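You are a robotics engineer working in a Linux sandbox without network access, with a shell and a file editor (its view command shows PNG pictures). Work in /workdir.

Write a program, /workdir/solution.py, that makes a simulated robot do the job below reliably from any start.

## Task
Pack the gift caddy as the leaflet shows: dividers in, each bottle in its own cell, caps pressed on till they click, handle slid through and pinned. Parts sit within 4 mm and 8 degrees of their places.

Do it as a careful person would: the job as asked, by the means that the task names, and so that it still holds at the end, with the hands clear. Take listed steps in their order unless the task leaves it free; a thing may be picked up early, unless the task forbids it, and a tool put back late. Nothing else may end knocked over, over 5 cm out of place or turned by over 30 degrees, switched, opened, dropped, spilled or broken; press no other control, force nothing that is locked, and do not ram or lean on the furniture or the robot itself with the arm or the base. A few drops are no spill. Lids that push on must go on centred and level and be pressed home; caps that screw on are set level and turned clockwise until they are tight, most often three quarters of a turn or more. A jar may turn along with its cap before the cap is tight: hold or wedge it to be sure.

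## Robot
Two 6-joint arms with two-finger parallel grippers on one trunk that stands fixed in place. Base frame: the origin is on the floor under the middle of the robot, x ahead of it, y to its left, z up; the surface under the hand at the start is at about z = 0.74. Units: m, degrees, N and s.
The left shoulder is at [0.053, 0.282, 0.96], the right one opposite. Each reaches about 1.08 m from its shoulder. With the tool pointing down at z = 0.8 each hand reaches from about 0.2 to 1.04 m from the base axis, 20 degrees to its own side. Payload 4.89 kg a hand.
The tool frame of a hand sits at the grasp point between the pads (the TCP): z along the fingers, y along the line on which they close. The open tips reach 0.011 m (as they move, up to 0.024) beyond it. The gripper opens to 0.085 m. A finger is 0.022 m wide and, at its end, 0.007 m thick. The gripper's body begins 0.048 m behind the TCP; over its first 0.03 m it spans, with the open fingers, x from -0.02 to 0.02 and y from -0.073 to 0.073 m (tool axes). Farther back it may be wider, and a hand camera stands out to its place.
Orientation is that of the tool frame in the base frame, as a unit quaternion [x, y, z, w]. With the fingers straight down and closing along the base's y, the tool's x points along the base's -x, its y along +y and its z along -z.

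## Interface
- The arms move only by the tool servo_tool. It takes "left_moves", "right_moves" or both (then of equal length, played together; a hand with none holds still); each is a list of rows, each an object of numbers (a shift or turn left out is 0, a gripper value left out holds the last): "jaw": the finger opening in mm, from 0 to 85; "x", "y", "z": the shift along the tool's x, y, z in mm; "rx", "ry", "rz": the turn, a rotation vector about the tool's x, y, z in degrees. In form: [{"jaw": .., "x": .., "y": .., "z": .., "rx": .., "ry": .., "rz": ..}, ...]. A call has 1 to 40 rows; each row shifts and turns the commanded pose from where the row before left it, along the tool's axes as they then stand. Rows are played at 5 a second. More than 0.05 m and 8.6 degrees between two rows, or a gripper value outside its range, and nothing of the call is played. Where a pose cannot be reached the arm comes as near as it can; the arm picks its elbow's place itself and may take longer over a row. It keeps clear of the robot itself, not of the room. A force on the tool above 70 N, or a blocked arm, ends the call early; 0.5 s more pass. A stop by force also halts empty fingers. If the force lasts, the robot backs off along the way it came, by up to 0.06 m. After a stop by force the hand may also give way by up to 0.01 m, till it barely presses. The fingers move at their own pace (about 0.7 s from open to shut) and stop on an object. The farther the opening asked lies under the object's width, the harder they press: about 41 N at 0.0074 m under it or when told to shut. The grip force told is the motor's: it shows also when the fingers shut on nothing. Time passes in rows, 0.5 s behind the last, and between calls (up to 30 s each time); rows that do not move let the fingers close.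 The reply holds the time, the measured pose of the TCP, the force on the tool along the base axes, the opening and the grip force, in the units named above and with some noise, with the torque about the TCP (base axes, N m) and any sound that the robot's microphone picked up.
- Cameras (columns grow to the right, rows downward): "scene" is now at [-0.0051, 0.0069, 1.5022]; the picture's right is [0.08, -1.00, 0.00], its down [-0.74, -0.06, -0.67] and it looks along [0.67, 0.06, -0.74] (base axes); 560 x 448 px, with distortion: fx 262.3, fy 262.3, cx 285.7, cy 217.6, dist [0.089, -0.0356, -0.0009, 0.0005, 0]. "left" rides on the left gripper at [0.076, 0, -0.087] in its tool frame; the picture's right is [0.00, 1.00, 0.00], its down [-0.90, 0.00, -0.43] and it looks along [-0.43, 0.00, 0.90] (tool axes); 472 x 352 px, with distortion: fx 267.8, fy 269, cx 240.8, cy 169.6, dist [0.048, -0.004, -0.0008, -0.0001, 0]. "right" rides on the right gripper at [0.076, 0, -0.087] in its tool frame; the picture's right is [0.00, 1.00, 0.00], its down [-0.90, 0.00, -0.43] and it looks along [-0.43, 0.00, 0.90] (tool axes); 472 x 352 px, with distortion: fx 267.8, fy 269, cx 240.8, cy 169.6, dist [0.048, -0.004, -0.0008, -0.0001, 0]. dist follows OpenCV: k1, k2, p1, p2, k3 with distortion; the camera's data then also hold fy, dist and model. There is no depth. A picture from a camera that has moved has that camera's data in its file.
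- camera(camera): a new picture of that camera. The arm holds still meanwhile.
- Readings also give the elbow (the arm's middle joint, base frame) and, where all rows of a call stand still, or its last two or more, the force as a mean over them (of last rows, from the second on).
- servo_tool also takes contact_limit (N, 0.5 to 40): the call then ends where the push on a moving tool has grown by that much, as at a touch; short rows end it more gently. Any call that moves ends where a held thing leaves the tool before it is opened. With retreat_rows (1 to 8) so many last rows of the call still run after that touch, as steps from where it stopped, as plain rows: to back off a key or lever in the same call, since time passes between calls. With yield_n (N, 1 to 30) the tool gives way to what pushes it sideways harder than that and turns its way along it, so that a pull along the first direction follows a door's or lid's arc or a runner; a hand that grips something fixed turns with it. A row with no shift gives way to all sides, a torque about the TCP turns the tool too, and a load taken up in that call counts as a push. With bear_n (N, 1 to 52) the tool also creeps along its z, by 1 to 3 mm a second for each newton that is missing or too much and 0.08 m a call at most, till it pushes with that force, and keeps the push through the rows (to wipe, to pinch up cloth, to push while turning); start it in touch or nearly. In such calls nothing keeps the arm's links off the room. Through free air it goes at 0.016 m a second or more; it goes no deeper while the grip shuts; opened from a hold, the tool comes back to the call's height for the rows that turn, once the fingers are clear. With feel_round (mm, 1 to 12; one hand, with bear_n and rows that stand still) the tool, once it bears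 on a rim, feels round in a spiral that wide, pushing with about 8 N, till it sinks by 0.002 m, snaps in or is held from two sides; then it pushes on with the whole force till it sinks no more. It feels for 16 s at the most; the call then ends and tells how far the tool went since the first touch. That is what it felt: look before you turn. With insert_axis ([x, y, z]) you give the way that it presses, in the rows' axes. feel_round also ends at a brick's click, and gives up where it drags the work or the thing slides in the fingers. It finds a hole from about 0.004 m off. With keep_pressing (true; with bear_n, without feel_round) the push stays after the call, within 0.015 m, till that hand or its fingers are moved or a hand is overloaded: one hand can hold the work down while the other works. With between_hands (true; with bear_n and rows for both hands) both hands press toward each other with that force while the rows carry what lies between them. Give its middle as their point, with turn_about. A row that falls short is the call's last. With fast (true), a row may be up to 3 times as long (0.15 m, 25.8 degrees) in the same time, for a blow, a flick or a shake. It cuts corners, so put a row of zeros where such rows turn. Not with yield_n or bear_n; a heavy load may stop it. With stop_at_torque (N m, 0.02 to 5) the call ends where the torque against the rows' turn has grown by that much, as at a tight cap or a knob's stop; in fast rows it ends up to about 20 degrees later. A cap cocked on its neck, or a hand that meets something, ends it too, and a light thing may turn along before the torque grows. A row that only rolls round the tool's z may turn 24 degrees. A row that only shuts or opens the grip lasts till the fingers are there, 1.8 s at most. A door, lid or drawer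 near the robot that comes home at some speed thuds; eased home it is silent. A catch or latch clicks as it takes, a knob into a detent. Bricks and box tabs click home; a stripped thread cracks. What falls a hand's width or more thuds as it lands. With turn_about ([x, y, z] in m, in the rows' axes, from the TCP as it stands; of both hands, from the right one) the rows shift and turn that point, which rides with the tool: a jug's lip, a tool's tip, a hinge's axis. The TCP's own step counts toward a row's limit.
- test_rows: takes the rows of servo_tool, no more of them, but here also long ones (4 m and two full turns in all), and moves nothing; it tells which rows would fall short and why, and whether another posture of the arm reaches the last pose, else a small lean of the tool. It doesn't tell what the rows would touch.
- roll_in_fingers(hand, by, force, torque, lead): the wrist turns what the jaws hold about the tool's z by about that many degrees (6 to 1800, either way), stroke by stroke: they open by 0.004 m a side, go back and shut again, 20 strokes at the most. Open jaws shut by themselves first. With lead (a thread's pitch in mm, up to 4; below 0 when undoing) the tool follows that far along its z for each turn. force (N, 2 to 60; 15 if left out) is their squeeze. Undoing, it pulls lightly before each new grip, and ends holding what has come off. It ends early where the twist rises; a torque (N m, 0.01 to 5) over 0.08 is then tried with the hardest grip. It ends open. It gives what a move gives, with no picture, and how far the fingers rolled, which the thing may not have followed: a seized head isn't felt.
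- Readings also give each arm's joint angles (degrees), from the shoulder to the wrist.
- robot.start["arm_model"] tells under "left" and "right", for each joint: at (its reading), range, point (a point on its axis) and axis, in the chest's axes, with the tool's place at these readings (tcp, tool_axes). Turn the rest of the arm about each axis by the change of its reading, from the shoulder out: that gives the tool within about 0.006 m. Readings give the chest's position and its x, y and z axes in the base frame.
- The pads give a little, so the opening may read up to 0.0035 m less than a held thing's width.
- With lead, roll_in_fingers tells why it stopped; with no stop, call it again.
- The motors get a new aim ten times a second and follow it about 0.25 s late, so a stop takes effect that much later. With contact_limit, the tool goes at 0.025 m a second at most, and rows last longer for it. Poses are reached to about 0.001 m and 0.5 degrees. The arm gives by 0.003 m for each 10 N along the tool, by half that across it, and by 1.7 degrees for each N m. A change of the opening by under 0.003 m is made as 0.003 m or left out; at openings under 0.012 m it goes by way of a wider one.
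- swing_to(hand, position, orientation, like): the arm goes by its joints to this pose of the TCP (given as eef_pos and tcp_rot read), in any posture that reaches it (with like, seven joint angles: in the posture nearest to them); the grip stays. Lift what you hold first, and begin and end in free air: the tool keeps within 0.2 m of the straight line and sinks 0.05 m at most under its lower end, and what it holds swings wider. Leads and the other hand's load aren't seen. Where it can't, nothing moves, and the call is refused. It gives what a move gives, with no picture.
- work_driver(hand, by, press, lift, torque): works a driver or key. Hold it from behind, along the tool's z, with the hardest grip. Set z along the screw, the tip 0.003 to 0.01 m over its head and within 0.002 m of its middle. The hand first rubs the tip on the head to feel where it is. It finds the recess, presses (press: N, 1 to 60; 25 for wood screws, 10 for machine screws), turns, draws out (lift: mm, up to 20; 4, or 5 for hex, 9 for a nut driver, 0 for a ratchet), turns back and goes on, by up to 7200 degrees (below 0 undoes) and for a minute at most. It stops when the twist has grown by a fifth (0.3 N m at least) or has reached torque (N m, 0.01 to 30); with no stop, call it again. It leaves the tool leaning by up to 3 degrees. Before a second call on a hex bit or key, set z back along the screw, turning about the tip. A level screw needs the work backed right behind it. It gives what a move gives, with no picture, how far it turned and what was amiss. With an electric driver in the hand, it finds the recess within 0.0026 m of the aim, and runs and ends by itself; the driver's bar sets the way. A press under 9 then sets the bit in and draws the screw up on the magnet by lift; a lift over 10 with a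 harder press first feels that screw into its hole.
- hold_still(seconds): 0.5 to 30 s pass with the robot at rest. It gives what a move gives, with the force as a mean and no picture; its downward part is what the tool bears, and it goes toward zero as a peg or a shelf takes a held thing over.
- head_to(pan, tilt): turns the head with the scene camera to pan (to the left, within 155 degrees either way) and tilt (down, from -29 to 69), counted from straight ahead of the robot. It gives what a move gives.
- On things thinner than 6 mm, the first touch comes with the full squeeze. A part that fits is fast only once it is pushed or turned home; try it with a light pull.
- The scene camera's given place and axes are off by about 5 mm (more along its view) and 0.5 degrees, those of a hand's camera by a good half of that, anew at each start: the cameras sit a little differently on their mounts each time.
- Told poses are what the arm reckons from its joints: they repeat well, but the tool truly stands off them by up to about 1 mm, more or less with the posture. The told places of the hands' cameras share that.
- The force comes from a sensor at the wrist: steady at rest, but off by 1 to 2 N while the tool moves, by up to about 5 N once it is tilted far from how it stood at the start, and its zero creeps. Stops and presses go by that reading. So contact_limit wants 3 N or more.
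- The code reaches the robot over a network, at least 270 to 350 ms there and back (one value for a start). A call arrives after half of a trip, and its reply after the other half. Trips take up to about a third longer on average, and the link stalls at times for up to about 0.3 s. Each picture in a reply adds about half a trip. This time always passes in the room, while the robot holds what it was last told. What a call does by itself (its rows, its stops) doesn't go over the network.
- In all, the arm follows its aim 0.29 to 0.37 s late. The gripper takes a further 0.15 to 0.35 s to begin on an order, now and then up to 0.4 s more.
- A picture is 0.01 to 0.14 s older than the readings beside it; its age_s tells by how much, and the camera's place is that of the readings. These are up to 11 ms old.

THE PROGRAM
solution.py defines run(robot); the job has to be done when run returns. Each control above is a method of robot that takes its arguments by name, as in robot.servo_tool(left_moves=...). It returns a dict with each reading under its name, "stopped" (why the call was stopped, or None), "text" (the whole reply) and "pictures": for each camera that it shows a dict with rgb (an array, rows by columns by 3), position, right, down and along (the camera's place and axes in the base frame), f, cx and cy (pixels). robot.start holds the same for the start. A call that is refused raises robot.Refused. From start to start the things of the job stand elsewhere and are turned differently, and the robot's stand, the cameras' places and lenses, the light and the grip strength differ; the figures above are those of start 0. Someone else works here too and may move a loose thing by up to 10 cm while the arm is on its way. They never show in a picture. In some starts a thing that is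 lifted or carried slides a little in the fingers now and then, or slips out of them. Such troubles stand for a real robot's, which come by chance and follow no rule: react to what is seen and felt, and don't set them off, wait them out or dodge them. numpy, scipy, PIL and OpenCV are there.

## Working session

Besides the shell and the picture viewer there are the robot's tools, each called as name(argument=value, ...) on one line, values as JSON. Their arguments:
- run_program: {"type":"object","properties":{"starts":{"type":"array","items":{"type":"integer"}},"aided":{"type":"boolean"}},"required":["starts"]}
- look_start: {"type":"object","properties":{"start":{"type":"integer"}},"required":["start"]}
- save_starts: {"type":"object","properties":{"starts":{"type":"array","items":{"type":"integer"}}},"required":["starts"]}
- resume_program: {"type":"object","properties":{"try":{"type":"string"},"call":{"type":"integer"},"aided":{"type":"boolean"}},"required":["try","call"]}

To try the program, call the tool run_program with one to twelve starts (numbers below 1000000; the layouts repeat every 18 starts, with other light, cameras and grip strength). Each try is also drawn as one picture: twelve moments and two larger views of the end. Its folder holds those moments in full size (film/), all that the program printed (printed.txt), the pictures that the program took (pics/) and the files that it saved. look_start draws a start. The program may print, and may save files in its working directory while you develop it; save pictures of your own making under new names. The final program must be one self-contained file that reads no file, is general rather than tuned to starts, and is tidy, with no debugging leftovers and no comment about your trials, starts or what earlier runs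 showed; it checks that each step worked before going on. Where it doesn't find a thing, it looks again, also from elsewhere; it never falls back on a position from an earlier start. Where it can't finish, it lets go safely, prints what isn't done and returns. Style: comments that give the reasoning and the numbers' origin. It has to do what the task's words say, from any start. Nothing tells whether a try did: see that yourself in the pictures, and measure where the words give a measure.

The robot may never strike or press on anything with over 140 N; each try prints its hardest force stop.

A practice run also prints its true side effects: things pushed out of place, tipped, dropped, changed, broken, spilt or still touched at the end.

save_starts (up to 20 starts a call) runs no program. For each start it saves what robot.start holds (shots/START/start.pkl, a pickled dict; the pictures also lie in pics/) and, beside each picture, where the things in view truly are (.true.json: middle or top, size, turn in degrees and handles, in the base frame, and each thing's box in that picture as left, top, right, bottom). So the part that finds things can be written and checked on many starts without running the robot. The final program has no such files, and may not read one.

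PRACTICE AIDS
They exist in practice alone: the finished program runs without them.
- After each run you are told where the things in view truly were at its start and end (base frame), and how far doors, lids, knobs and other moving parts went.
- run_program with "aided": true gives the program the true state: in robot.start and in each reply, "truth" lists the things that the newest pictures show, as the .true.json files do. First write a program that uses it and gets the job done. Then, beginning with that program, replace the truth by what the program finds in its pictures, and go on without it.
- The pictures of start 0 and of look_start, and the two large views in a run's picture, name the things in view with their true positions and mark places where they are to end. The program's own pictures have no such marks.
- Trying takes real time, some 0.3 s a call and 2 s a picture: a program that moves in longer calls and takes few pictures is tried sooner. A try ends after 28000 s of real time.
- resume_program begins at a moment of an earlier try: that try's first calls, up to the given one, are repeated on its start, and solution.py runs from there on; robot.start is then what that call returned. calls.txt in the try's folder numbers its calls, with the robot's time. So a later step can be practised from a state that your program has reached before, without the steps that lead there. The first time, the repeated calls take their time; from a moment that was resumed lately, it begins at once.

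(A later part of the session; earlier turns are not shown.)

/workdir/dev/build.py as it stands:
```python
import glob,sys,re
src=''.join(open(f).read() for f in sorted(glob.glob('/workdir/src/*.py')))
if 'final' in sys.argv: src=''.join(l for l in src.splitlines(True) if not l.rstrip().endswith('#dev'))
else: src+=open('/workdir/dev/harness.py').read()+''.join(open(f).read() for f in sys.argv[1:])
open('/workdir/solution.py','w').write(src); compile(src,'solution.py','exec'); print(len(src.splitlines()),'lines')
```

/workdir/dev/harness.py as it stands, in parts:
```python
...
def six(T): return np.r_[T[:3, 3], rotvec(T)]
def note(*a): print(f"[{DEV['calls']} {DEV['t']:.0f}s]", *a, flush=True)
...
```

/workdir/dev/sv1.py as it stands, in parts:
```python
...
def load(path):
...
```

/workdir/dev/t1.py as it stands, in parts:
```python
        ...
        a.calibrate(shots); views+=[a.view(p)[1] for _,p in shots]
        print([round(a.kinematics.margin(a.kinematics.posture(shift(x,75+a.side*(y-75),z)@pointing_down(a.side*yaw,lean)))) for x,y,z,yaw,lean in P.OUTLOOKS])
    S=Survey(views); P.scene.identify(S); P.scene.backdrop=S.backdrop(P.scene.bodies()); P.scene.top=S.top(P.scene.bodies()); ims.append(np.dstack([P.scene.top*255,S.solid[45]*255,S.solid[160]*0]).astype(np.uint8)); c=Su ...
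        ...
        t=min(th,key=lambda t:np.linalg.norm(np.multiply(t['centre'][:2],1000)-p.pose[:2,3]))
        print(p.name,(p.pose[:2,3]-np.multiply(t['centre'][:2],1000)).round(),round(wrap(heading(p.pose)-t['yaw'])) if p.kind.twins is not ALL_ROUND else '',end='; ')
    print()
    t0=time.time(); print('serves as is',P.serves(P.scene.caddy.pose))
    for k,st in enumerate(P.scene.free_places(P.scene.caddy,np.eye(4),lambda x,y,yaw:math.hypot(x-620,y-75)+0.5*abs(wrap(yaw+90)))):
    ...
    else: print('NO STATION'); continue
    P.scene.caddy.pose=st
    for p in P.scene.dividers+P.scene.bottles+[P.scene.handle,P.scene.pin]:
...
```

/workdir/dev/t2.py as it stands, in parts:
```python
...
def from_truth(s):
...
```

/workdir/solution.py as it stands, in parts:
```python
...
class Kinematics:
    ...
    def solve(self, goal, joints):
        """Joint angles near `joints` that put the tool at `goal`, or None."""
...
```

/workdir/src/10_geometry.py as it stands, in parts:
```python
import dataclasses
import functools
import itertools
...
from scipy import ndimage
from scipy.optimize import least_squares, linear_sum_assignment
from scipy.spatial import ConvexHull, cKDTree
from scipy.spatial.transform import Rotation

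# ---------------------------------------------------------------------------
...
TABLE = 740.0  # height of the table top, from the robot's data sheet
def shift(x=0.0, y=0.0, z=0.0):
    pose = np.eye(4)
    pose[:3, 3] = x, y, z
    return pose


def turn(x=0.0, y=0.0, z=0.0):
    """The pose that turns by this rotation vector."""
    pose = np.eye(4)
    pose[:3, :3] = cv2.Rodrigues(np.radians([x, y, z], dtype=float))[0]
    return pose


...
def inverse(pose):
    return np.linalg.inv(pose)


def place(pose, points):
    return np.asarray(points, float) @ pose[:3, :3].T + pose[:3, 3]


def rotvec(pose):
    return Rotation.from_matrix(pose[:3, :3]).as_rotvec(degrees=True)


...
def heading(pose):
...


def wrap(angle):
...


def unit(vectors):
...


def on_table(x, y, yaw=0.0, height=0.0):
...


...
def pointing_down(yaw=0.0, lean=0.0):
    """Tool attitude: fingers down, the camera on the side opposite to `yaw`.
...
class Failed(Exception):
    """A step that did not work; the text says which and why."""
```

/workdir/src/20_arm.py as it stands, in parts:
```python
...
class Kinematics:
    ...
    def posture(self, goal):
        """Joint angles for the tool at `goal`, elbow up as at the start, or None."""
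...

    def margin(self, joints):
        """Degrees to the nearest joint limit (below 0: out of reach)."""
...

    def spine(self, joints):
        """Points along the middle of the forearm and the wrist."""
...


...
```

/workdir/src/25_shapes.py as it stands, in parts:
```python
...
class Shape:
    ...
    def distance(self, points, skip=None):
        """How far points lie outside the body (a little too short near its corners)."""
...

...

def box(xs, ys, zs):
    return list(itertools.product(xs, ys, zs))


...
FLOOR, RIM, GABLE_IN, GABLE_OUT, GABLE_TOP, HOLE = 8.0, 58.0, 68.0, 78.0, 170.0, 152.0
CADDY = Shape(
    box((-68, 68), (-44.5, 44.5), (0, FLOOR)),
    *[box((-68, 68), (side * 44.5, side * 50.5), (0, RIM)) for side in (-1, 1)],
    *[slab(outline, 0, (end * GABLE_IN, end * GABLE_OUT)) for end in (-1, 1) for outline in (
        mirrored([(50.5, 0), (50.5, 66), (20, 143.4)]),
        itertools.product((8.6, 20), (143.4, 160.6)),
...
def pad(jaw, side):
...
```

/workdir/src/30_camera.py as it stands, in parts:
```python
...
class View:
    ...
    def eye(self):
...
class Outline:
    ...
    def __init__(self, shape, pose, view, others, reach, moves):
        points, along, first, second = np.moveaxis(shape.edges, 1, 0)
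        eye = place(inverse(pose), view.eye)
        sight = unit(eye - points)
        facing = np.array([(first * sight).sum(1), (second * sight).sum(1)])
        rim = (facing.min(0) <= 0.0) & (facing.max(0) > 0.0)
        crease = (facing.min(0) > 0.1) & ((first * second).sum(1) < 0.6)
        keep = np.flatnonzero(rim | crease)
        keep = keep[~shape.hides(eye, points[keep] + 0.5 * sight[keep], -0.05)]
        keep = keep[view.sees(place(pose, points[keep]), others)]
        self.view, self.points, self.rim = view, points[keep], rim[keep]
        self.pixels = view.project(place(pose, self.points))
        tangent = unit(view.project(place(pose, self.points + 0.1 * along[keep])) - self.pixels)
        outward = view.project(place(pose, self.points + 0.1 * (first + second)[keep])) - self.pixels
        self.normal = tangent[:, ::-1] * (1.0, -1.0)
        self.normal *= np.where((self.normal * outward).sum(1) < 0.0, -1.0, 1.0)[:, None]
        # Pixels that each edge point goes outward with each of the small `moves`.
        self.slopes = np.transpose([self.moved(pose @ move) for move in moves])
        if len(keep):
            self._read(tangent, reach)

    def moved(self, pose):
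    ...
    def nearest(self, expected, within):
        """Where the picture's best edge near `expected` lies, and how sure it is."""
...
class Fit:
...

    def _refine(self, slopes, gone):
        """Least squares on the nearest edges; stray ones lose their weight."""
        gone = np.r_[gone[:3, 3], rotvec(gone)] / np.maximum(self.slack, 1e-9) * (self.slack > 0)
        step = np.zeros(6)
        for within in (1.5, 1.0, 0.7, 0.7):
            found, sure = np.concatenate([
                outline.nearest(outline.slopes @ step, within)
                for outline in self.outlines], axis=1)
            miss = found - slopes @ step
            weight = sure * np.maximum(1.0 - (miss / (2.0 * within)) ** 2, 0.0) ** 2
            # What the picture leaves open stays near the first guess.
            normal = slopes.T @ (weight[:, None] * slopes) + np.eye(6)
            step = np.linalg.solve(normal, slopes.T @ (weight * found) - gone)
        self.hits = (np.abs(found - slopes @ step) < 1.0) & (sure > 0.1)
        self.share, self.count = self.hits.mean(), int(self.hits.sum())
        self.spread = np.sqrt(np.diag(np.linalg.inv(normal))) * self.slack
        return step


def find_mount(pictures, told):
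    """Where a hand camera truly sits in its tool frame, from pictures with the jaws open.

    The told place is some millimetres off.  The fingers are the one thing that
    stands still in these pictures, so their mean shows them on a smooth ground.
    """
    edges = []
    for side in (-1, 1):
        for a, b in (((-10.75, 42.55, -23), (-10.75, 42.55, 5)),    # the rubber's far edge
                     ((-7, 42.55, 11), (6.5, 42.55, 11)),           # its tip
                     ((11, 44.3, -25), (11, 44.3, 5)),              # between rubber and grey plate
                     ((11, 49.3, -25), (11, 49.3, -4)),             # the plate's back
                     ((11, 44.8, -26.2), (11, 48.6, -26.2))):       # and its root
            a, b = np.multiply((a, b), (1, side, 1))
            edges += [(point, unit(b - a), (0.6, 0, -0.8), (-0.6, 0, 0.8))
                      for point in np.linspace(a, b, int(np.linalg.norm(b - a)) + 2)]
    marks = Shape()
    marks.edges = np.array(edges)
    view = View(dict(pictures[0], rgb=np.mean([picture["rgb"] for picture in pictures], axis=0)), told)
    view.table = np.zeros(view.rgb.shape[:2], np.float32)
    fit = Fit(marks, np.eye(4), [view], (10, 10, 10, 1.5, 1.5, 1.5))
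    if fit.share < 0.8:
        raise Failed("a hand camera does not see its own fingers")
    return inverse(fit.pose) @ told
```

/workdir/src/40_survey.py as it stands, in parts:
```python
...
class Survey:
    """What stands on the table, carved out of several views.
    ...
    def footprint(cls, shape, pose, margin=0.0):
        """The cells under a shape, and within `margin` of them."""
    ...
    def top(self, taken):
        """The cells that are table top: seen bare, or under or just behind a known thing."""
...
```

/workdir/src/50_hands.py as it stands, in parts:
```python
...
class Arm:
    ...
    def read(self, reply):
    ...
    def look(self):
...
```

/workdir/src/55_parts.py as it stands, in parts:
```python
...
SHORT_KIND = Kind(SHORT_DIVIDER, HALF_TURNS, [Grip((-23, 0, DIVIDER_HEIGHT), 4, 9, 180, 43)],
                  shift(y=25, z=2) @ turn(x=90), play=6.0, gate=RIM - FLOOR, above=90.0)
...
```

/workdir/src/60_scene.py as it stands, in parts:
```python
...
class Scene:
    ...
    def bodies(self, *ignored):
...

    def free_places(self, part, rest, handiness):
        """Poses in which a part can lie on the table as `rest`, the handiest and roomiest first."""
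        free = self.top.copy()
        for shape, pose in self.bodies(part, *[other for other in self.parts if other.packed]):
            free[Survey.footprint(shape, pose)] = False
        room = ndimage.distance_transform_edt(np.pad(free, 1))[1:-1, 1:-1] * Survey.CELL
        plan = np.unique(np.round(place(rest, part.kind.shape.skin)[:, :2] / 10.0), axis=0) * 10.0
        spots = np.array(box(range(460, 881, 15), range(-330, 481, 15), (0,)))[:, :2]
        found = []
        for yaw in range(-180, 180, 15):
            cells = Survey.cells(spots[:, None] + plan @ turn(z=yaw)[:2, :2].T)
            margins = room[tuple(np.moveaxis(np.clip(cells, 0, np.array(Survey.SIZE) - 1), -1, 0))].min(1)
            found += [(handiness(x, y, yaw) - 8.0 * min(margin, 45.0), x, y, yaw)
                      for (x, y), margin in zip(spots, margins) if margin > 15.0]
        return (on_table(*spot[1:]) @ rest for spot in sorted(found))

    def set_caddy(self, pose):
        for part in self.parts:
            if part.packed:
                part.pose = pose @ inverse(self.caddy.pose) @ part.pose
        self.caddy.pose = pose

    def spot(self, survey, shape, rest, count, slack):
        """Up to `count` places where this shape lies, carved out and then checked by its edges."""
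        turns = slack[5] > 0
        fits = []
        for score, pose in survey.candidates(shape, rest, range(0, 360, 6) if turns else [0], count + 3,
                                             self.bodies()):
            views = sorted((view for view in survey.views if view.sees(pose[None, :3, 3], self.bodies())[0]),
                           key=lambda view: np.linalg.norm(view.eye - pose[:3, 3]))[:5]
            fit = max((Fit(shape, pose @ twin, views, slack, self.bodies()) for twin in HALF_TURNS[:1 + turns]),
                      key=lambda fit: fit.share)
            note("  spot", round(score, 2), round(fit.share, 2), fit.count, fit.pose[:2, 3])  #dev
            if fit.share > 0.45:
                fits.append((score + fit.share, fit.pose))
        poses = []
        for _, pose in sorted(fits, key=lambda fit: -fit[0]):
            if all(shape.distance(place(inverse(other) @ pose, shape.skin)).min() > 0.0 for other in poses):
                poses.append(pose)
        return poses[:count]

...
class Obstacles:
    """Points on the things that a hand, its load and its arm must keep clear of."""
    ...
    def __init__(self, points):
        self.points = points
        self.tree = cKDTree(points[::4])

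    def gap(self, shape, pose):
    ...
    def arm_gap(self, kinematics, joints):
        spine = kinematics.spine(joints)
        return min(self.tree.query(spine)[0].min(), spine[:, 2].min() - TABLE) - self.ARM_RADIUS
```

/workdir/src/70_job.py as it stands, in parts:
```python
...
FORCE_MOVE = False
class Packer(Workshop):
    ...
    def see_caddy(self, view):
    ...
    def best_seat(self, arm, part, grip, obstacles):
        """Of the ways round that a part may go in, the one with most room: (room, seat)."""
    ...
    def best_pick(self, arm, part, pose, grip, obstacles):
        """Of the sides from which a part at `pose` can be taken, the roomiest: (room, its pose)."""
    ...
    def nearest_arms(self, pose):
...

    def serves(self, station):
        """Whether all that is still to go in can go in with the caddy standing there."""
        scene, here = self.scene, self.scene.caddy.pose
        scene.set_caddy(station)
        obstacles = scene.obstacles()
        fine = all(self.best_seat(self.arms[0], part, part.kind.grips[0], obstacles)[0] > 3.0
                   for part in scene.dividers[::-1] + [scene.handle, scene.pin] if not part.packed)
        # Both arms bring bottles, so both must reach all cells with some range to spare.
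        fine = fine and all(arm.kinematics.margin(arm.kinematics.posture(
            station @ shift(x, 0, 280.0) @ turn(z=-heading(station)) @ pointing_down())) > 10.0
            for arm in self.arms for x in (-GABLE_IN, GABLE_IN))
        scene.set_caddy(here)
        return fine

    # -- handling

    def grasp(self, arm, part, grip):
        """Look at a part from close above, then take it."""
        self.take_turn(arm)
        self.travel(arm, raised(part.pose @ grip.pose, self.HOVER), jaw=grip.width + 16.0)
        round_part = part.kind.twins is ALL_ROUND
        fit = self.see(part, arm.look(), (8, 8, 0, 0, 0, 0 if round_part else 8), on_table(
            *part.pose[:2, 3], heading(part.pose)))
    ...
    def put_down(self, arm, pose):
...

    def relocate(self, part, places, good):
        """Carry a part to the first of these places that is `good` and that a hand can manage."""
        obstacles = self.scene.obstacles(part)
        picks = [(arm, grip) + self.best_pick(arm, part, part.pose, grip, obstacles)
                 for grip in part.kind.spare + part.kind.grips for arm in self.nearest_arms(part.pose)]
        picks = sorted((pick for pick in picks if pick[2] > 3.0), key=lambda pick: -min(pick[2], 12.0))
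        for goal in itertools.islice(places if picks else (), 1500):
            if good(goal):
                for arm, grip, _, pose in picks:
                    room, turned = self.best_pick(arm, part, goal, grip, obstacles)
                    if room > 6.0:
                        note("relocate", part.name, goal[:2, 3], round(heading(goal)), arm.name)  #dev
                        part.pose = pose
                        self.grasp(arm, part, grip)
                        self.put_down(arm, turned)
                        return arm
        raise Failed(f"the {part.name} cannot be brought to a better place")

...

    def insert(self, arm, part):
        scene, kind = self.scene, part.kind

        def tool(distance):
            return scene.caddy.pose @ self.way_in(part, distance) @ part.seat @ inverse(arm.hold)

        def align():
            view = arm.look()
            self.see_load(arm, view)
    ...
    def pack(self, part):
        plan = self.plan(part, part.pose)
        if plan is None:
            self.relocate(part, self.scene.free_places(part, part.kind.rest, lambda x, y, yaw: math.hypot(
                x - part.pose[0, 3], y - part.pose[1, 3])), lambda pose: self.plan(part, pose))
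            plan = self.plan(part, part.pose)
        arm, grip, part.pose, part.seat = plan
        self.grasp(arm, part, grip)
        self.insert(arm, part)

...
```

View /workdir/pics/a.png

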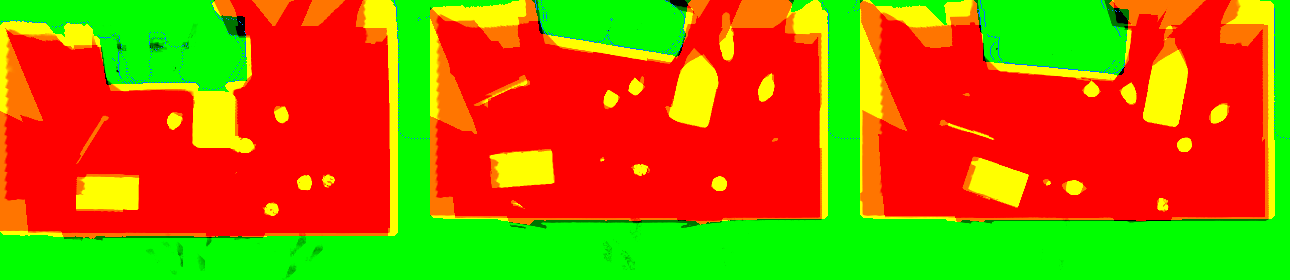

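```bash
cd /workdir && cat > dev/t3.py <<'E'
from t2 import *
for s in (1,7):
    P=from_truth(s); S=P.scene
    for st in (on_table(640,250,-90),on_table(640,0,-90),on_table(700,50,0)):
        S.caddy.pose=st; ob=Obstacles(place(st,CADDY.skin))
        print(s,[round(P.best_seat(P.arms[0],p,p.kind.grips[0],ob)[0],1) for p in S.dividers+[S.handle,S.pin]],[round(a.kinematics.margin(a.kinematics.posture(st@shift(x,0,280.0)@turn(z=-heading(st))@pointing_down()))) for a in P.arms for x in(-68,68)])
    K=P.arms[0].kinematics; print(K.zero,K.low,K.high)
    T=st@S.dividers[1].seat@SHORT_KIND.grips[0].pose; print(K.posture(T),K.spine(K.posture(T))[:,2])
E
python3 dev/t3.py
```

```text
1408 lines
1 [np.float64(7.4), np.float64(4.6), np.float64(4.6), np.float64(4.5), np.float64(12.5)] [71, 75, -90, 24]
1 [np.float64(7.4), np.float64(4.6), np.float64(4.6), np.float64(4.5), np.float64(10.2)] [69, 51, 51, 69]
1 [np.float64(7.4), np.float64(4.6), np.float64(4.6), np.float64(4.5), np.float64(6.4)] [68, 38, 55, 17]
[10.5  1.  95.8 96.8 90.  10.3] [-170.  -95.    8.  -66.   15. -175.] [170. 112. 164. 273. 165. 175.]
[ 33.5  60.9  49.2  82.8 124.7 -47.9] [1166.8 1139.9 1113.1 1086.2 1059.3 1032.4 1032.4 1032.4 1032.4 1032.4 1032.4 1032.4 1032.4 1008.7  984.9  961.1  937.4  913.6]
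7 [np.float64(7.4), np.float64(4.6), np.float64(4.6), np.float64(4.5), np.float64(12.5)] [71, 75, -90, 24]
7 [np.float64(7.4), np.float64(4.6), np.float64(4.6), np.float64(4.5), np.float64(10.2)] [69, 50, 50, 69]
7 [np.float64(7.4), np.float64(4.6), np.float64(4.6), np.float64(4.5), np.float64(6.4)] [68, 38, 55, 17]
[15.9  6.6 88.6 95.2 90.  15.9] [-170.  -95.    8.  -66.   15. -175.] [170. 112. 164. 273. 165. 175.]
[ 33.5  60.9  49.1  82.8 124.7 -47.8] [1166.6 1139.8 1113.  1086.2 1059.3 1032.5 1032.5 1032.5 1032.5 1032.5 1032.5 1032.5 1032.5 1008.8  985.   961.2  937.4  913.6]
```

```bash
cd /workdir && python3 - <<'E'
s=open('src/60_scene.py').read()
a=s.index("    def free_places("); b=s.index("    def set_caddy(")
s=s[:a]+'''    @contextlib.contextmanager
    def supposing(self, poses):
        """For planning: let these parts stand at other poses (None: gone) for a while."""
        before = [part.pose for part in self.parts]
        for part, pose in poses.items():
            if part is self.caddy:
                self.set_caddy(pose)
            part.pose = pose
        yield
        for part, pose in zip(self.parts, before):
            part.pose = pose

    def room_map(self, *ignored):
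        """For each cell of the table, how far it is to the nearest thing or edge."""
        free = self.top.copy()
        for shape, pose in self.bodies(*ignored):
            free[Survey.footprint(shape, pose)] = False
        return ndimage.distance_transform_edt(np.pad(free, 1))[1:-1, 1:-1] * Survey.CELL

    def free_places(self, part, rest, trouble, movable=()):
        """Poses for a part to lie as `rest`, best first: little `trouble` (in mm), much room.

        Places from which `movable` parts must first be cleared come later.
        """
        own = [part] + [other for other in self.parts if other.packed and part is self.caddy]
        room, cleared = self.room_map(*own), self.room_map(*own, *movable)
        plan = np.unique(np.round(place(rest, part.kind.shape.skin)[:, :2] / 10.0), axis=0) * 10.0
        spots = np.array(box(range(460, 881, 15), range(-330, 481, 15), (0,)))[:, :2]
        found = []
        for yaw in range(-180, 180, 15):
            cells = Survey.cells(spots[:, None] + plan @ turn(z=yaw)[:2, :2].T)
            cells = tuple(np.moveaxis(np.clip(cells, 0, np.array(Survey.SIZE) - 1), -1, 0))
            crowding = 45.0 - np.minimum(room[cells], 45.0)
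            costs = 8.0 * crowding.max(1) + 30.0 * crowding.mean(1)
            found += [(cost + trouble(x, y, yaw), x, y, yaw)
                      for (x, y), cost, margin in zip(spots, costs, cleared[cells].min(1)) if margin > 18.0]
        return (on_table(*spot[1:]) @ rest for spot in sorted(found))

'''+s[b:]
open('src/60_scene.py','w').write(s)
s=open('src/10_geometry.py').read().replace("import dataclasses\n","import contextlib\nimport dataclasses\n"); open('src/10_geometry.py','w').write(s)

s=open('src/70_job.py').read()
a=s.index("    def serves("); b=s.index("    # -- handling")
s=s[:a]+'''    def serves(self, station, moved):
        """Whether the rest of the job can be done with the caddy there and these parts moved."""
        scene = self.scene
        # Both arms bring bottles, so both must reach all cells with some range to spare.
        for arm, x in itertools.product(self.arms, (-GABLE_IN, GABLE_IN)):
            over = station @ shift(x, 0, 260.0) @ turn(z=-heading(station)) @ pointing_down()
            if arm.kinematics.margin(arm.kinematics.posture(over)) < 10.0:
                return False
        with scene.supposing({scene.caddy: station, **moved}):
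            obstacles = scene.obstacles()
        with scene.supposing({scene.caddy: station}):
            return all(self.best_seat(self.arms[0], part, part.kind.grips[0], obstacles)[0] > 3.0
                       for part in scene.dividers[::-1] + [scene.handle, scene.pin] if not part.packed)

    def carriers(self, part):
        """A function that tells how a part can be carried to a goal: (arm, grip, from, to) or None."""
        obstacles = self.scene.obstacles(part)
        picks = [(arm, grip) + self.best_pick(arm, part, part.pose, grip, obstacles)
                 for grip in part.kind.spare + part.kind.grips for arm in self.nearest_arms(part.pose)]
        picks = sorted((pick for pick in picks if pick[2] > 3.0), key=lambda pick: -min(pick[2], 12.0))
        if not picks:
            raise Failed(f"no hand can take the {part.name} where it is")

        def carrier(goal):
            for arm, grip, _, pose in picks:
                room, turned = self.best_pick(arm, part, goal, grip, self.scene.obstacles(part))
                if room > 6.0:
                    return arm, grip, pose, turned
            return None

        return carrier

'''+s[b:]
a=s.index("    def relocate("); b=s.index("    def insert(")
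s=s[:a]+'''    def relocate(self, part, good, places=None):
        """Carry a part to the nearest place that is `good` and that a hand can manage."""
        carrier = self.carriers(part)
        x0, y0 = part.pose[:2, 3]
        places = places or self.scene.free_places(
            part, part.kind.rest, lambda x, y, yaw: math.hypot(x - x0, y - y0))
        for goal in itertools.islice(places, 3000):
            way = good(goal) and carrier(goal)
            if way:
                arm, grip, part.pose, goal = way
                note("relocate", part.name, goal[:2, 3], round(heading(goal)), arm.name)  #dev
                self.grasp(arm, part, grip)
                self.put_down(arm, goal)
                return arm
        raise Failed(f"the {part.name} cannot be brought to a better place")

    def choose_station(self):
        """A good place for the caddy, and the parts that stand in its way there."""
        scene = self.scene
        carrier = self.carriers(scene.caddy)
        movable = [part for part in scene.bottles + scene.caps + [scene.pin] if not part.packed]
        # Handiest is the middle of the table, with the label toward the robot.
        for station in scene.free_places(scene.caddy, np.eye(4), lambda x, y, yaw: (
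                math.hypot(x - 660, y - self.MIDDLE) + 0.5 * abs(wrap(yaw + 90))), movable):
            in_the_way = {part: None for part in movable if apart((CADDY, station), part.body) < 18.0}
            if self.serves(station, in_the_way):
                with scene.supposing(in_the_way):
                    if carrier(station):
                        return station, in_the_way
        raise Failed("there is no room to work round the caddy")

    def settle_caddy(self):
        scene = self.scene
        if self.serves(scene.caddy.pose, {}) and not FORCE_MOVE:
            return
        station, in_the_way = self.choose_station()
        for part in list(in_the_way):
            self.relocate(part, lambda pose: apart((CADDY, station), (part.kind.shape, pose)) > 40.0
                          and self.serves(station, {**in_the_way, part: pose}))
            del in_the_way[part]
        self.see_caddy(self.relocate(scene.caddy, lambda pose: True, [station]).look())

'''+s[b:]
s=s.replace('''            self.relocate(part, self.scene.free_places(part, part.kind.rest, lambda x, y, yaw: math.hypot(
                x - part.pose[0, 3], y - part.pose[1, 3])), lambda pose: self.plan(part, pose))
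''','''            self.relocate(part, lambda pose: self.plan(part, pose))
''')
open('src/70_job.py','w').write(s)
s=open('src/25_shapes.py').read()
s=s.replace("def box(xs, ys, zs):",'''def apart(first, second):
    """The gap between two bodies, each a (shape, pose)."""
    return first[0].distance(place(inverse(first[1]) @ second[1], second[0].skin)).min()


def box(xs, ys, zs):''')
open('src/25_shapes.py','w').write(s)
s=open('src/60_scene.py').read()
s=s.replace("all(shape.distance(place(inverse(other) @ pose, shape.skin)).min() > 0.0 for other in poses)","all(apart((shape, other), (shape, pose)) > 0.0 for other in poses)")
open('src/60_scene.py','w').write(s)
s=open('dev/t1.py').read()
a=s.index("    t0=time.time(); print('serves"); b=s.index("    P.scene.caddy.pose=st")
s=s[:a]+'''    t0=time.time(); print('serves as is',P.serves(P.scene.caddy.pose,{}))
    st,way=P.choose_station(); print('station',st[:2,3],heading(st),time.time()-t0,P.scene.obstacles(P.scene.caddy,*way).gap(CADDY,st),[p.name for p in way])
'''+s[b:]
s=s.replace("        print(p.name,(p.pose","        if 0: print(p.name,(p.pose").replace("        print([round(a.kin","        if 0: print([round(a.kin")
open('dev/t1.py','w').write(s)
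E
python3 dev/t1.py 0 1 3 5 7 11
```

```text
1469 lines
t 26.481630086898804 5936

serves as is False
station [535. 195.] -90.0 16.34239387512207 24.91379896780802 []
long divider 7.4 left; short divider 4.6 left; short divider 4.6 left; blue bottle 8.4 right; green bottle 21.0 left; white bottle 8.4 right; purple bottle 8.4 right; red bottle 13.2 right; yellow bottle 8.4 right; handle 2.0 None; pin 12.5 left; t 18.888278245925903
t 24.964818954467773 3800

serves as is False
station [580. 195.] -90.0 46.38939142227173 40.0 ['blue bottle']
long divider 7.4 left; short divider 4.6 left; short divider 4.6 left; blue bottle 8.4 left; green bottle 2.0 None; white bottle 8.4 left; purple bottle 7.4 left; red bottle 13.2 right; yellow bottle 8.4 right; handle 2.0 None; pin 5.7 left; t 50.42338466644287
t 18.8008451461792 4607

serves as is False
station [625. -45.] -29.999999999999996 47.65475058555603 20.985275831575564 ['green bottle', 'red bottle']
long divider 7.4 left; short divider 2.0 None; short divider 2.0 None; blue bottle 8.4 right; green bottle 21.0 right; white bottle 8.4 right; purple bottle 8.4 left; red bottle 13.2 right; yellow bottle 10.1 right; handle 4.5 left; pin 12.5 right; t 49.496299743652344
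t 24.485431909561157 5758
blue bottle MISSING

serves as is FalseTraceback (most recent call last):
  File "/workdir/dev/t1.py", line 27, in <module>
    st,way=P.choose_station(); print('station',st[:2,3],heading(st),time.time()-t0,P.scene.obstacles(P.scene.caddy,*way).gap(CADDY,st),[p.name for p in way])
           ~~~~~~~~~~~~~~~~^^
  File "/workdir/solution.py", line 1360, in choose_station
    in_the_way = {part: None for part in movable if apart((CADDY, station), part.body) < 18.0}
                                                    ~~~~~^^^^^^^^^^^^^^^^^^^^^^^^^^^^^
  File "/workdir/solution.py", line 261, in apart
    return first[0].distance(place(inverse(first[1]) @ second[1], second[0].skin)).min()
                                   ~~~~~~~~~~~~~~~~~~^~~~~~~~~~~
ValueError: matmul: Input operand 1 does not have enough dimensions (has 0, gufunc core with signature (n?,k),(k,m?)->(n?,m?) requires 1)
```

```bash
cd /workdir && python3 - <<'E'
s=open('src/70_job.py').read()
s=s.replace("[scene.pin] if not part.packed]\n        # Handiest","[scene.pin]\n                   if part.pose is not None and not part.packed]\n        # Handiest")
open('src/70_job.py','w').write(s)
s=open('src/60_scene.py').read()
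s=s.replace("        self.tree = cKDTree(points[::4])\n","")
s=s.replace("        return min(self.tree.query(spine)[0].min(), spine[:, 2].min() - TABLE) - self.ARM_RADIUS","""        reach = self.ARM_RADIUS + self.FAR
        near = self.points[((self.points > spine.min(0) - reach) & (self.points < spine.max(0) + reach)).all(1)]
        return min(cdist(spine, near).min(initial=reach), spine[:, 2].min() - TABLE) - self.ARM_RADIUS""")
open('src/60_scene.py','w').write(s)
s=open('src/10_geometry.py').read().replace("import ConvexHull, cKDTree\n","import ConvexHull\nfrom scipy.spatial.distance import cdist\n"); open('src/10_geometry.py','w').write(s)
E
python3 dev/build.py
```

```text
1472 lines
```

run_program(starts=[0])

```text
start 0: the program ran to its end; ended at 107 s after 46 calls; force stops 1, the hardest at 94 N; side effects: caddy long is still touched; picture: runs/007_start0/film.png
truly, at the start (base frame, m): gift caddy middle [0.805, 0.104, 0.825], turned 179.0 degrees; long divider middle [0.625, 0.433, 0.771], turned -91.0 degrees; short divider middle [0.59, 0.433, 0.771], turned -91.0 degrees; short divider middle [0.555, 0.434, 0.771], turned -91.0 degrees; purple soy miniature middle [0.541, -0.069, 0.802], turned 170.0 degrees; red chilli oil miniature middle [0.619, -0.166, 0.802], turned -137.0 degrees; yellow sesame oil miniature middle [0.731, 0.012, 0.802], turned 165.0 degrees; blue vinegar miniature middle [0.628, -0.237, 0.802], turned -30.0 degrees; green pepper oil miniature middle [0.804, 0.227, 0.802], turned -35.0 degrees; white rice wine miniature middle [0.821, -0.098, 0.802], turned -56.0 degrees; caddy handle middle [0.76, 0.488, 0.748], turned 148.0 degrees; handle pin middle [0.776, 0.348, 0.749], turned -5.0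 degrees; gift cap middle [0.729, -0.101, 0.75], turned 22.0 degrees; gift cap middle [0.622, 0.162, 0.75], turned -115.0 degrees; gift cap middle [0.6, 0.071, 0.75], turned -154.0 degrees; gift cap middle [0.651, -0.002, 0.75], turned -7.0 degrees
truly, at the end (base frame, m): gift caddy middle [0.535, 0.194, 0.825], turned -91.0 degrees; long divider middle [0.536, 0.196, 0.923], turned 90.0 degrees; short divider middle [0.59, 0.433, 0.771], turned -91.0 degrees; short divider middle [0.555, 0.434, 0.771], turned -91.0 degrees; purple soy miniature middle [0.541, -0.069, 0.802], turned 170.0 degrees; red chilli oil miniature middle [0.619, -0.166, 0.802], turned -137.0 degrees; yellow sesame oil miniature middle [0.731, 0.012, 0.802], turned 165.0 degrees; blue vinegar miniature middle [0.628, -0.237, 0.802], turned -30.0 degrees; green pepper oil miniature middle [0.804, 0.227, 0.802], turned -35.0 degrees; white rice wine miniature middle [0.821, -0.098, 0.802], turned -56.0 degrees; caddy handle middle [0.76, 0.488, 0.748], turned 148.0 degrees; handle pin middle [0.776, 0.348, 0.749], turned -5.0 degrees; gift cap middle [0.729, -0.101, 0.75], turned 22.0 degrees; gift cap middle [0.622, 0.162, 0.75], turned -115.0 degrees; gift cap middle [0.6, 0.071, 0.75], turned -154.0 degrees; gift cap middle [0.651, -0.002, 0.75], turned -7.0 degrees
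op left stopped in row 5 (left hand): the force on the tool changed by as much as was asked; the commanded pose now lies on the row's line, as far along as the tool got [-0.5  0.3 -2.1]
[33 80s]   down [-0.7 -0.2 -0.2 -0.1  0.1 -0.1] [-0.5  0.3 -2.1]
[34 82s]    said ['left_mean force: [-0.35, 0.06, 0.06]', 'right_mean force: [-0.48, 0.33, -0.25]']
[36 83s]     fit4 caddy 0.99/490 moved [-0.4 -0.3 -0.9 -0.   0.  -0.2] spread [0.2 0.1 0.2 0.1 0.1 0.1]
[36 83s] plan long divider 7.4 left
[36 83s]   travel left [624.3 393.  869.6] room 33 h 190 True
[38 90s]     fit5 long divider 0.90/259 moved [1.9 0.1 0.  0.  0.  0.2] spread [0.3 0.1 0.  0.  0.  0.1]
[41 96s]    said ['left_mean force: [1.25, 1.0, 2.01]', 'right_mean force: [-0.63, 0.22, -0.39]']
[41 96s]   grasp [ 0.3 -0.1 -0.2  0.3 -0.4  0.2] w 4.1 [1.3 0.8 2.1]
[43 98s]     fit6 long divider 0.97/117 moved [ 2.4 -0.1 -1.  -0.3 -2.5 -0.2] spread [0.9 0.1 1.4 0.2 0.6 0.1]
[43 98s]   travel left [535.1 235.5 980.3] room 18 h 190 False
[45 104s]     fit7 long divider 0.96/109 moved [-4.  -0.   2.2  0.1  2.8  0.2] spread [1.  0.1 2.2 0.2 0.6 0.1]
[45 104s]     fit8 caddy 0.96/334 moved [ 0.9  0.3  0.   0.1 -0.  -0. ] spread [0.2 0.2 0.5 0.1 0.1 0.1]
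[45 104s]   off [ -3.3  -1.4 173.8   0.1   2.8   0.6]
[46 107s]    said ['stops so far: 1, the hardest at 94 N', 'stopped in row 5 (left hand): the force on the tool passed its limit at 94 N (the readings are from after the stop); the commanded pose is now the measured one']
[46 107s]    stop left stopped in row 5 (left hand): the force on the tool passed its limit at 94 N (the readings are from after the stop); the commanded pose is now the measured one [-3.6 -0.6  4.5]
Traceback (most recent call last):
  File "solution.py", line 1469, in run
    try: _run(Spy(robot))
         ~~~~^^^^^^^^^^^^
  File "solution.py", line 1430, in run
    step()
    ~~~~^^
  File "solution.py", line 1419, in pack
    self.insert(arm, part)
    ~~~~~~~~~~~^^^^^^^^^^^
  File "solution.py", line 1397, in insert
    arm.move(tool(kind.gate + 14.0))
    ~~~~~~~~^^^^^^^^^^^^^^^^^^^^^^^^
  File "solution.py", line 759, in move
    self.follow(legs, jaw)
    ~~~~~~~~~~~^^^^^^^^^^^
  File "solution.py", line 765, in follow
    raise Failed(f"the {self.name} hand was stopped: {stopped}")
<run_path>.Failed: the left hand was stopped: stopped in row 5 (left hand): the force on the tool passed its limit at 94 N (the readings are from after the stop); the commanded pose is now the measured one
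```

```bash
cd /workdir && cat > dev/fits.py <<'E'
import sys; from PIL import Image
d=sys.argv[1]; cols=int(sys.argv[2]); ims=[]
for a in sys.argv[3:]:
    if a[0]=='p':
        import glob; ims.append(Image.open(glob.glob(f'/workdir/runs/{d}/pics/{int(a[1:]):03d}_*.png')[0]).convert('RGB'))
    elif a[0]=='F':
        import glob; ims.append(Image.open(sorted(glob.glob(f'/workdir/runs/{d}/film/*'))[int(a[1:])]).convert('RGB'))
    else: ims.append(Image.open(f'/workdir/runs/{d}/fits/{int(a):03d}.png'))
rows=[ims[i:i+cols] for i in range(0,len(ims),cols)]
W=Image.new('RGB',(max(sum(i.width+3 for i in r) for r in rows),sum(max(i.height for i in r)+3 for r in rows))); y=0
for r in rows:
    x=0
    for i in r: W.paste(i,(x,y)); x+=i.width+3
    y+=max(i.height for i in r)+3
W.save('/workdir/pics/a.png')
E
ls runs/007_start0 runs/007_start0/pics | tail -22 | tr '\n' ' '; grep -v "spot\|said" runs/007_start0/printed.txt | head -24 | cut -c1-200; python3 dev/fits.py 007_start0 5 1 2 3 4 5 6 7 8
```

```text
020_left.json 020_left.png 021_right.json 021_right.png 023_left.json 023_left.png 024_right.json 024_right.png 029_left.json 029_left.png 035_left.json 035_left.png 038_left.json 038_left.png 044_left.json 044_left.png 047_left.json 047_left.png 053_left.json 053_left.png 056_left.json 056_left.png [22 26s] [[0.  0.  1.  0.  0.  0. ]
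 [0.  0.  0.4 0.  0.5 0. ]
 [0.  0.5 0.3 0.  0.  0. ]
 [0.  0.  0.2 0.  0.  0.7]
 [0.  0.  0.4 0.4 0.  0. ]
 [0.7 0.  0.  0.  0.  0. ]]
[22 26s] relocate caddy [535. 195.] -90 left
[22 26s]   travel left [732.5 105.9 971.1] room 40 h 140 False
[24 59s]     fit1 caddy 0.96/470 moved [-0.   0.1  0.   0.   0.   0.2] spread [0.1 0.1 0.  0.  0.  0.1]
[27 65s]   grasp [-0.9 -0.1  0.1 -0.1 -0.2  0.1] w 10.0 [-0.8  0.1  0.5]
[29 67s]     fit2 caddy 0.96/383 moved [ 1.4  0.9 -1.   0.3 -0.5  0.1] spread [0.2 0.1 0.2 0.1 0.1 0.1]
[29 67s]   travel left [534.  121.9 931.4] room 18 h 190 True
[31 75s]     fit3 caddy 1.00/397 moved [ 0.4 -0.3 -0.3 -0.1 -0.2  0.1] spread [0.2 0.1 0.2 0.1 0.1 0.1]
[33 80s]    stop left stopped in row 5 (left hand): the force on the tool changed by as much as was asked; the commanded pose now lies on the row's line, as far along as the tool got [-0.5  0.3 -2.1]
[33 80s]   down [-0.7 -0.2 -0.2 -0.1  0.1 -0.1] [-0.5  0.3 -2.1]
[36 83s]     fit4 caddy 0.99/490 moved [-0.4 -0.3 -0.9 -0.   0.  -0.2] spread [0.2 0.1 0.2 0.1 0.1 0.1]
[36 83s] plan long divider 7.4 left
[36 83s]   travel left [624.3 393.  869.6] room 33 h 190 True
[38 90s]     fit5 long divider 0.90/259 moved [1.9 0.1 0.  0.  0.  0.2] spread [0.3 0.1 0.  0.  0.  0.1]
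[41 96s]   grasp [ 0.3 -0.1 -0.2  0.3 -0.4  0.2] w 4.1 [1.3 0.8 2.1]
[43 98s]     fit6 long divider 0.97/117 moved [ 2.4 -0.1 -1.  -0.3 -2.5 -0.2] spread [0.9 0.1 1.4 0.2 0.6 0.1]
[43 98s]   travel left [535.1 235.5 980.3] room 18 h 190 False
[45 104s]     fit7 long divider 0.96/109 moved [-4.  -0.   2.2  0.1  2.8  0.2] spread [1.  0.1 2.2 0.2 0.6 0.1]
[45 104s]     fit8 caddy 0.96/334 moved [ 0.9  0.3  0.   0.1 -0.  -0. ] spread [0.2 0.2 0.5 0.1 0.1 0.1]
```

View /workdir/pics/a.png

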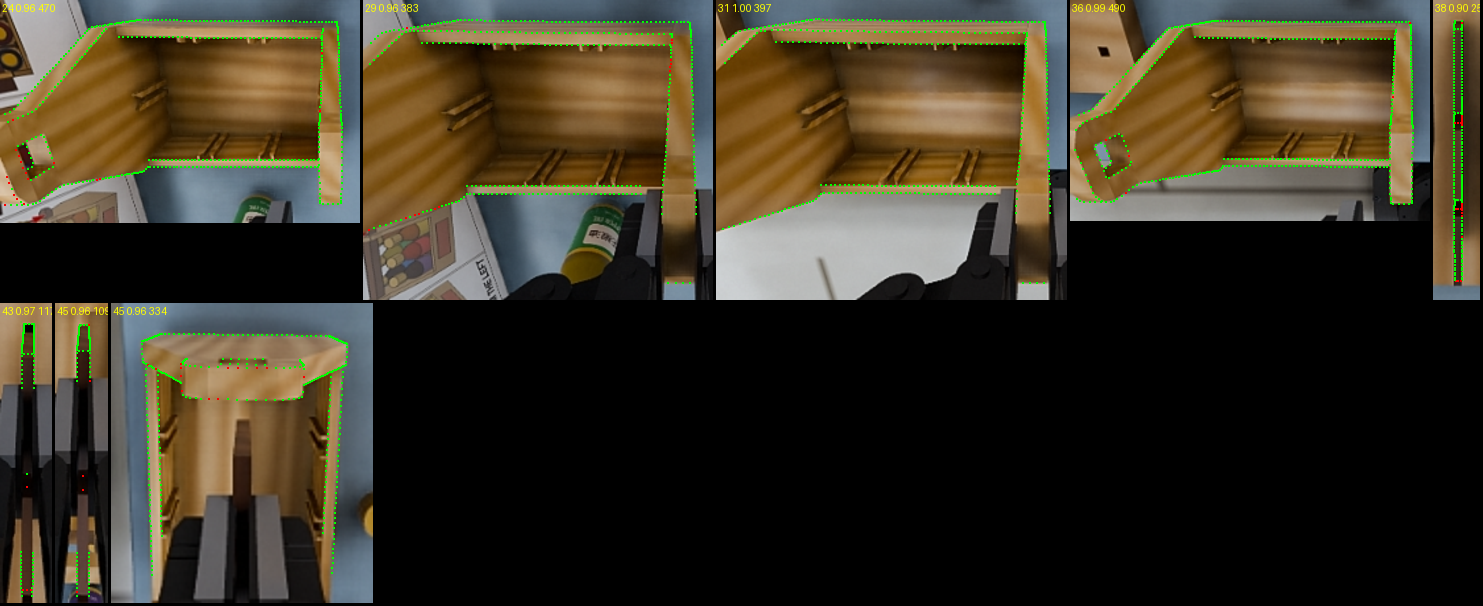

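```bash
cd /workdir
python3 - <<'E'
s=open('src/30_camera.py').read()
a=s.index('    def _refine'); b=s.index('def find_mount')
s=s[:a]+'''    def _refine(self, slopes, gone):
        """Least squares on the nearest edges; stray ones lose their weight."""
        # Glare makes a thing look up to 0.4 pixels thicker or thinner all round.
        # Each view gets an unknown for that, or it would be read as distance.
        slopes = np.c_[slopes, block_diag(*[0.4 * outline.rim[:, None] for outline in self.outlines])]
        step, prior = np.zeros((2, slopes.shape[1]))
        prior[:6] = np.r_[gone[:3, 3], rotvec(gone)] / np.maximum(self.slack, 1e-9) * (self.slack > 0)
        ends = np.cumsum([len(outline.points) for outline in self.outlines])
        for within in (1.5, 1.0, 0.7, 0.7):
            found, sure = np.concatenate([outline.nearest(expected, within) for outline, expected
                                          in zip(self.outlines, np.split(slopes @ step, ends))], axis=1)
            miss = found - slopes @ step
            weight = sure * np.maximum(1.0 - (miss / (2.0 * within)) ** 2, 0.0) ** 2
            # What the picture leaves open stays near the first guess.
            normal = slopes.T @ (weight[:, None] * slopes) + np.eye(len(step))
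            step = np.linalg.solve(normal, slopes.T @ (weight * found) - prior)
        self.hits = (np.abs(found - slopes @ step) < 1.0) & (sure > 0.1)
        self.share, self.count = self.hits.mean(), int(self.hits.sum())
        self.spread = np.sqrt(np.diag(np.linalg.inv(normal)))[:6] * self.slack
        return step[:6]


'''+s[b:]
s=s.replace("""        rim = (facing.min(0) <= 0.0) & (facing.max(0) > 0.0)
""","""        rim = (facing.min(0) <= 0.0) & (facing.max(0) > 0.0)
""")
s=s.replace("(point, unit(b - a), (0.6, 0, -0.8), (-0.6, 0, 0.8))","(point, unit(b - a), (0.6, 0, -0.8), (0.0, 0.0, -1.0))")
open('src/30_camera.py','w').write(s)
s=open('src/10_geometry.py').read().replace("from scipy.optimize import least_squares, linear_sum_assignment","from scipy.linalg import block_diag\nfrom scipy.optimize import linear_sum_assignment"); open('src/10_geometry.py','w').write(s)
E
cat > dev/t4.py <<'E'
from sv1 import *
import pickle
for s in (0,5):
    L,cal,st=load(f'runs/006_start{s}')
    for h in cal: print(six(inverse(cal[h][0])@cal[h][1]))
E
python3 dev/t4.py; sed -i 's/(0.6, 0, -0.8), (0.0, 0.0, -1.0))/(0.6, 0, -0.8), (-0.6, 0, 0.8))/' src/30_camera.py;  python3 dev/t4.py; sed -i 's/block_diag(\*\[0.4 /block_diag(*[0.0 /' src/30_camera.py;  python3 dev/t4.py; sed -i 's/block_diag(\*\[0.0 /block_diag(*[0.4 /' src/30_camera.py
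```

```text
[ 1.05  0.48  1.93  0.02 -0.1  -0.08]
[-1.39 -2.15 -1.12 -0.22  0.16  0.11]
[-0.06  1.04  3.44 -0.34  0.21  0.34]
[-1.86 -1.47 -2.17 -0.53  0.25  0.05]
[ 1.05  0.48  1.93  0.02 -0.1  -0.08]
[-1.39 -2.15 -1.12 -0.22  0.16  0.11]
[-0.08  1.04  3.44 -0.34  0.21  0.33]
[-1.86 -1.47 -2.17 -0.53  0.24  0.05]Traceback (most recent call last):
  File "/workdir/dev/t4.py", line 4, in <module>
    L,cal,st=load(f'runs/006_start{s}')
             ~~~~^^^^^^^^^^^^^^^^^^^^^^
  File "/workdir/dev/sv1.py", line 7, in load
    m=find_mount(L,told); g=white_balance([View(p,told_pose(p)) for p in L]); cal[h]=told,m,g
  File "/workdir/dev/_all.py", line 621, in find_mount
    raise Failed("a hand camera does not see its own fingers")
_all.Failed: a hand camera does not see its own fingers
```

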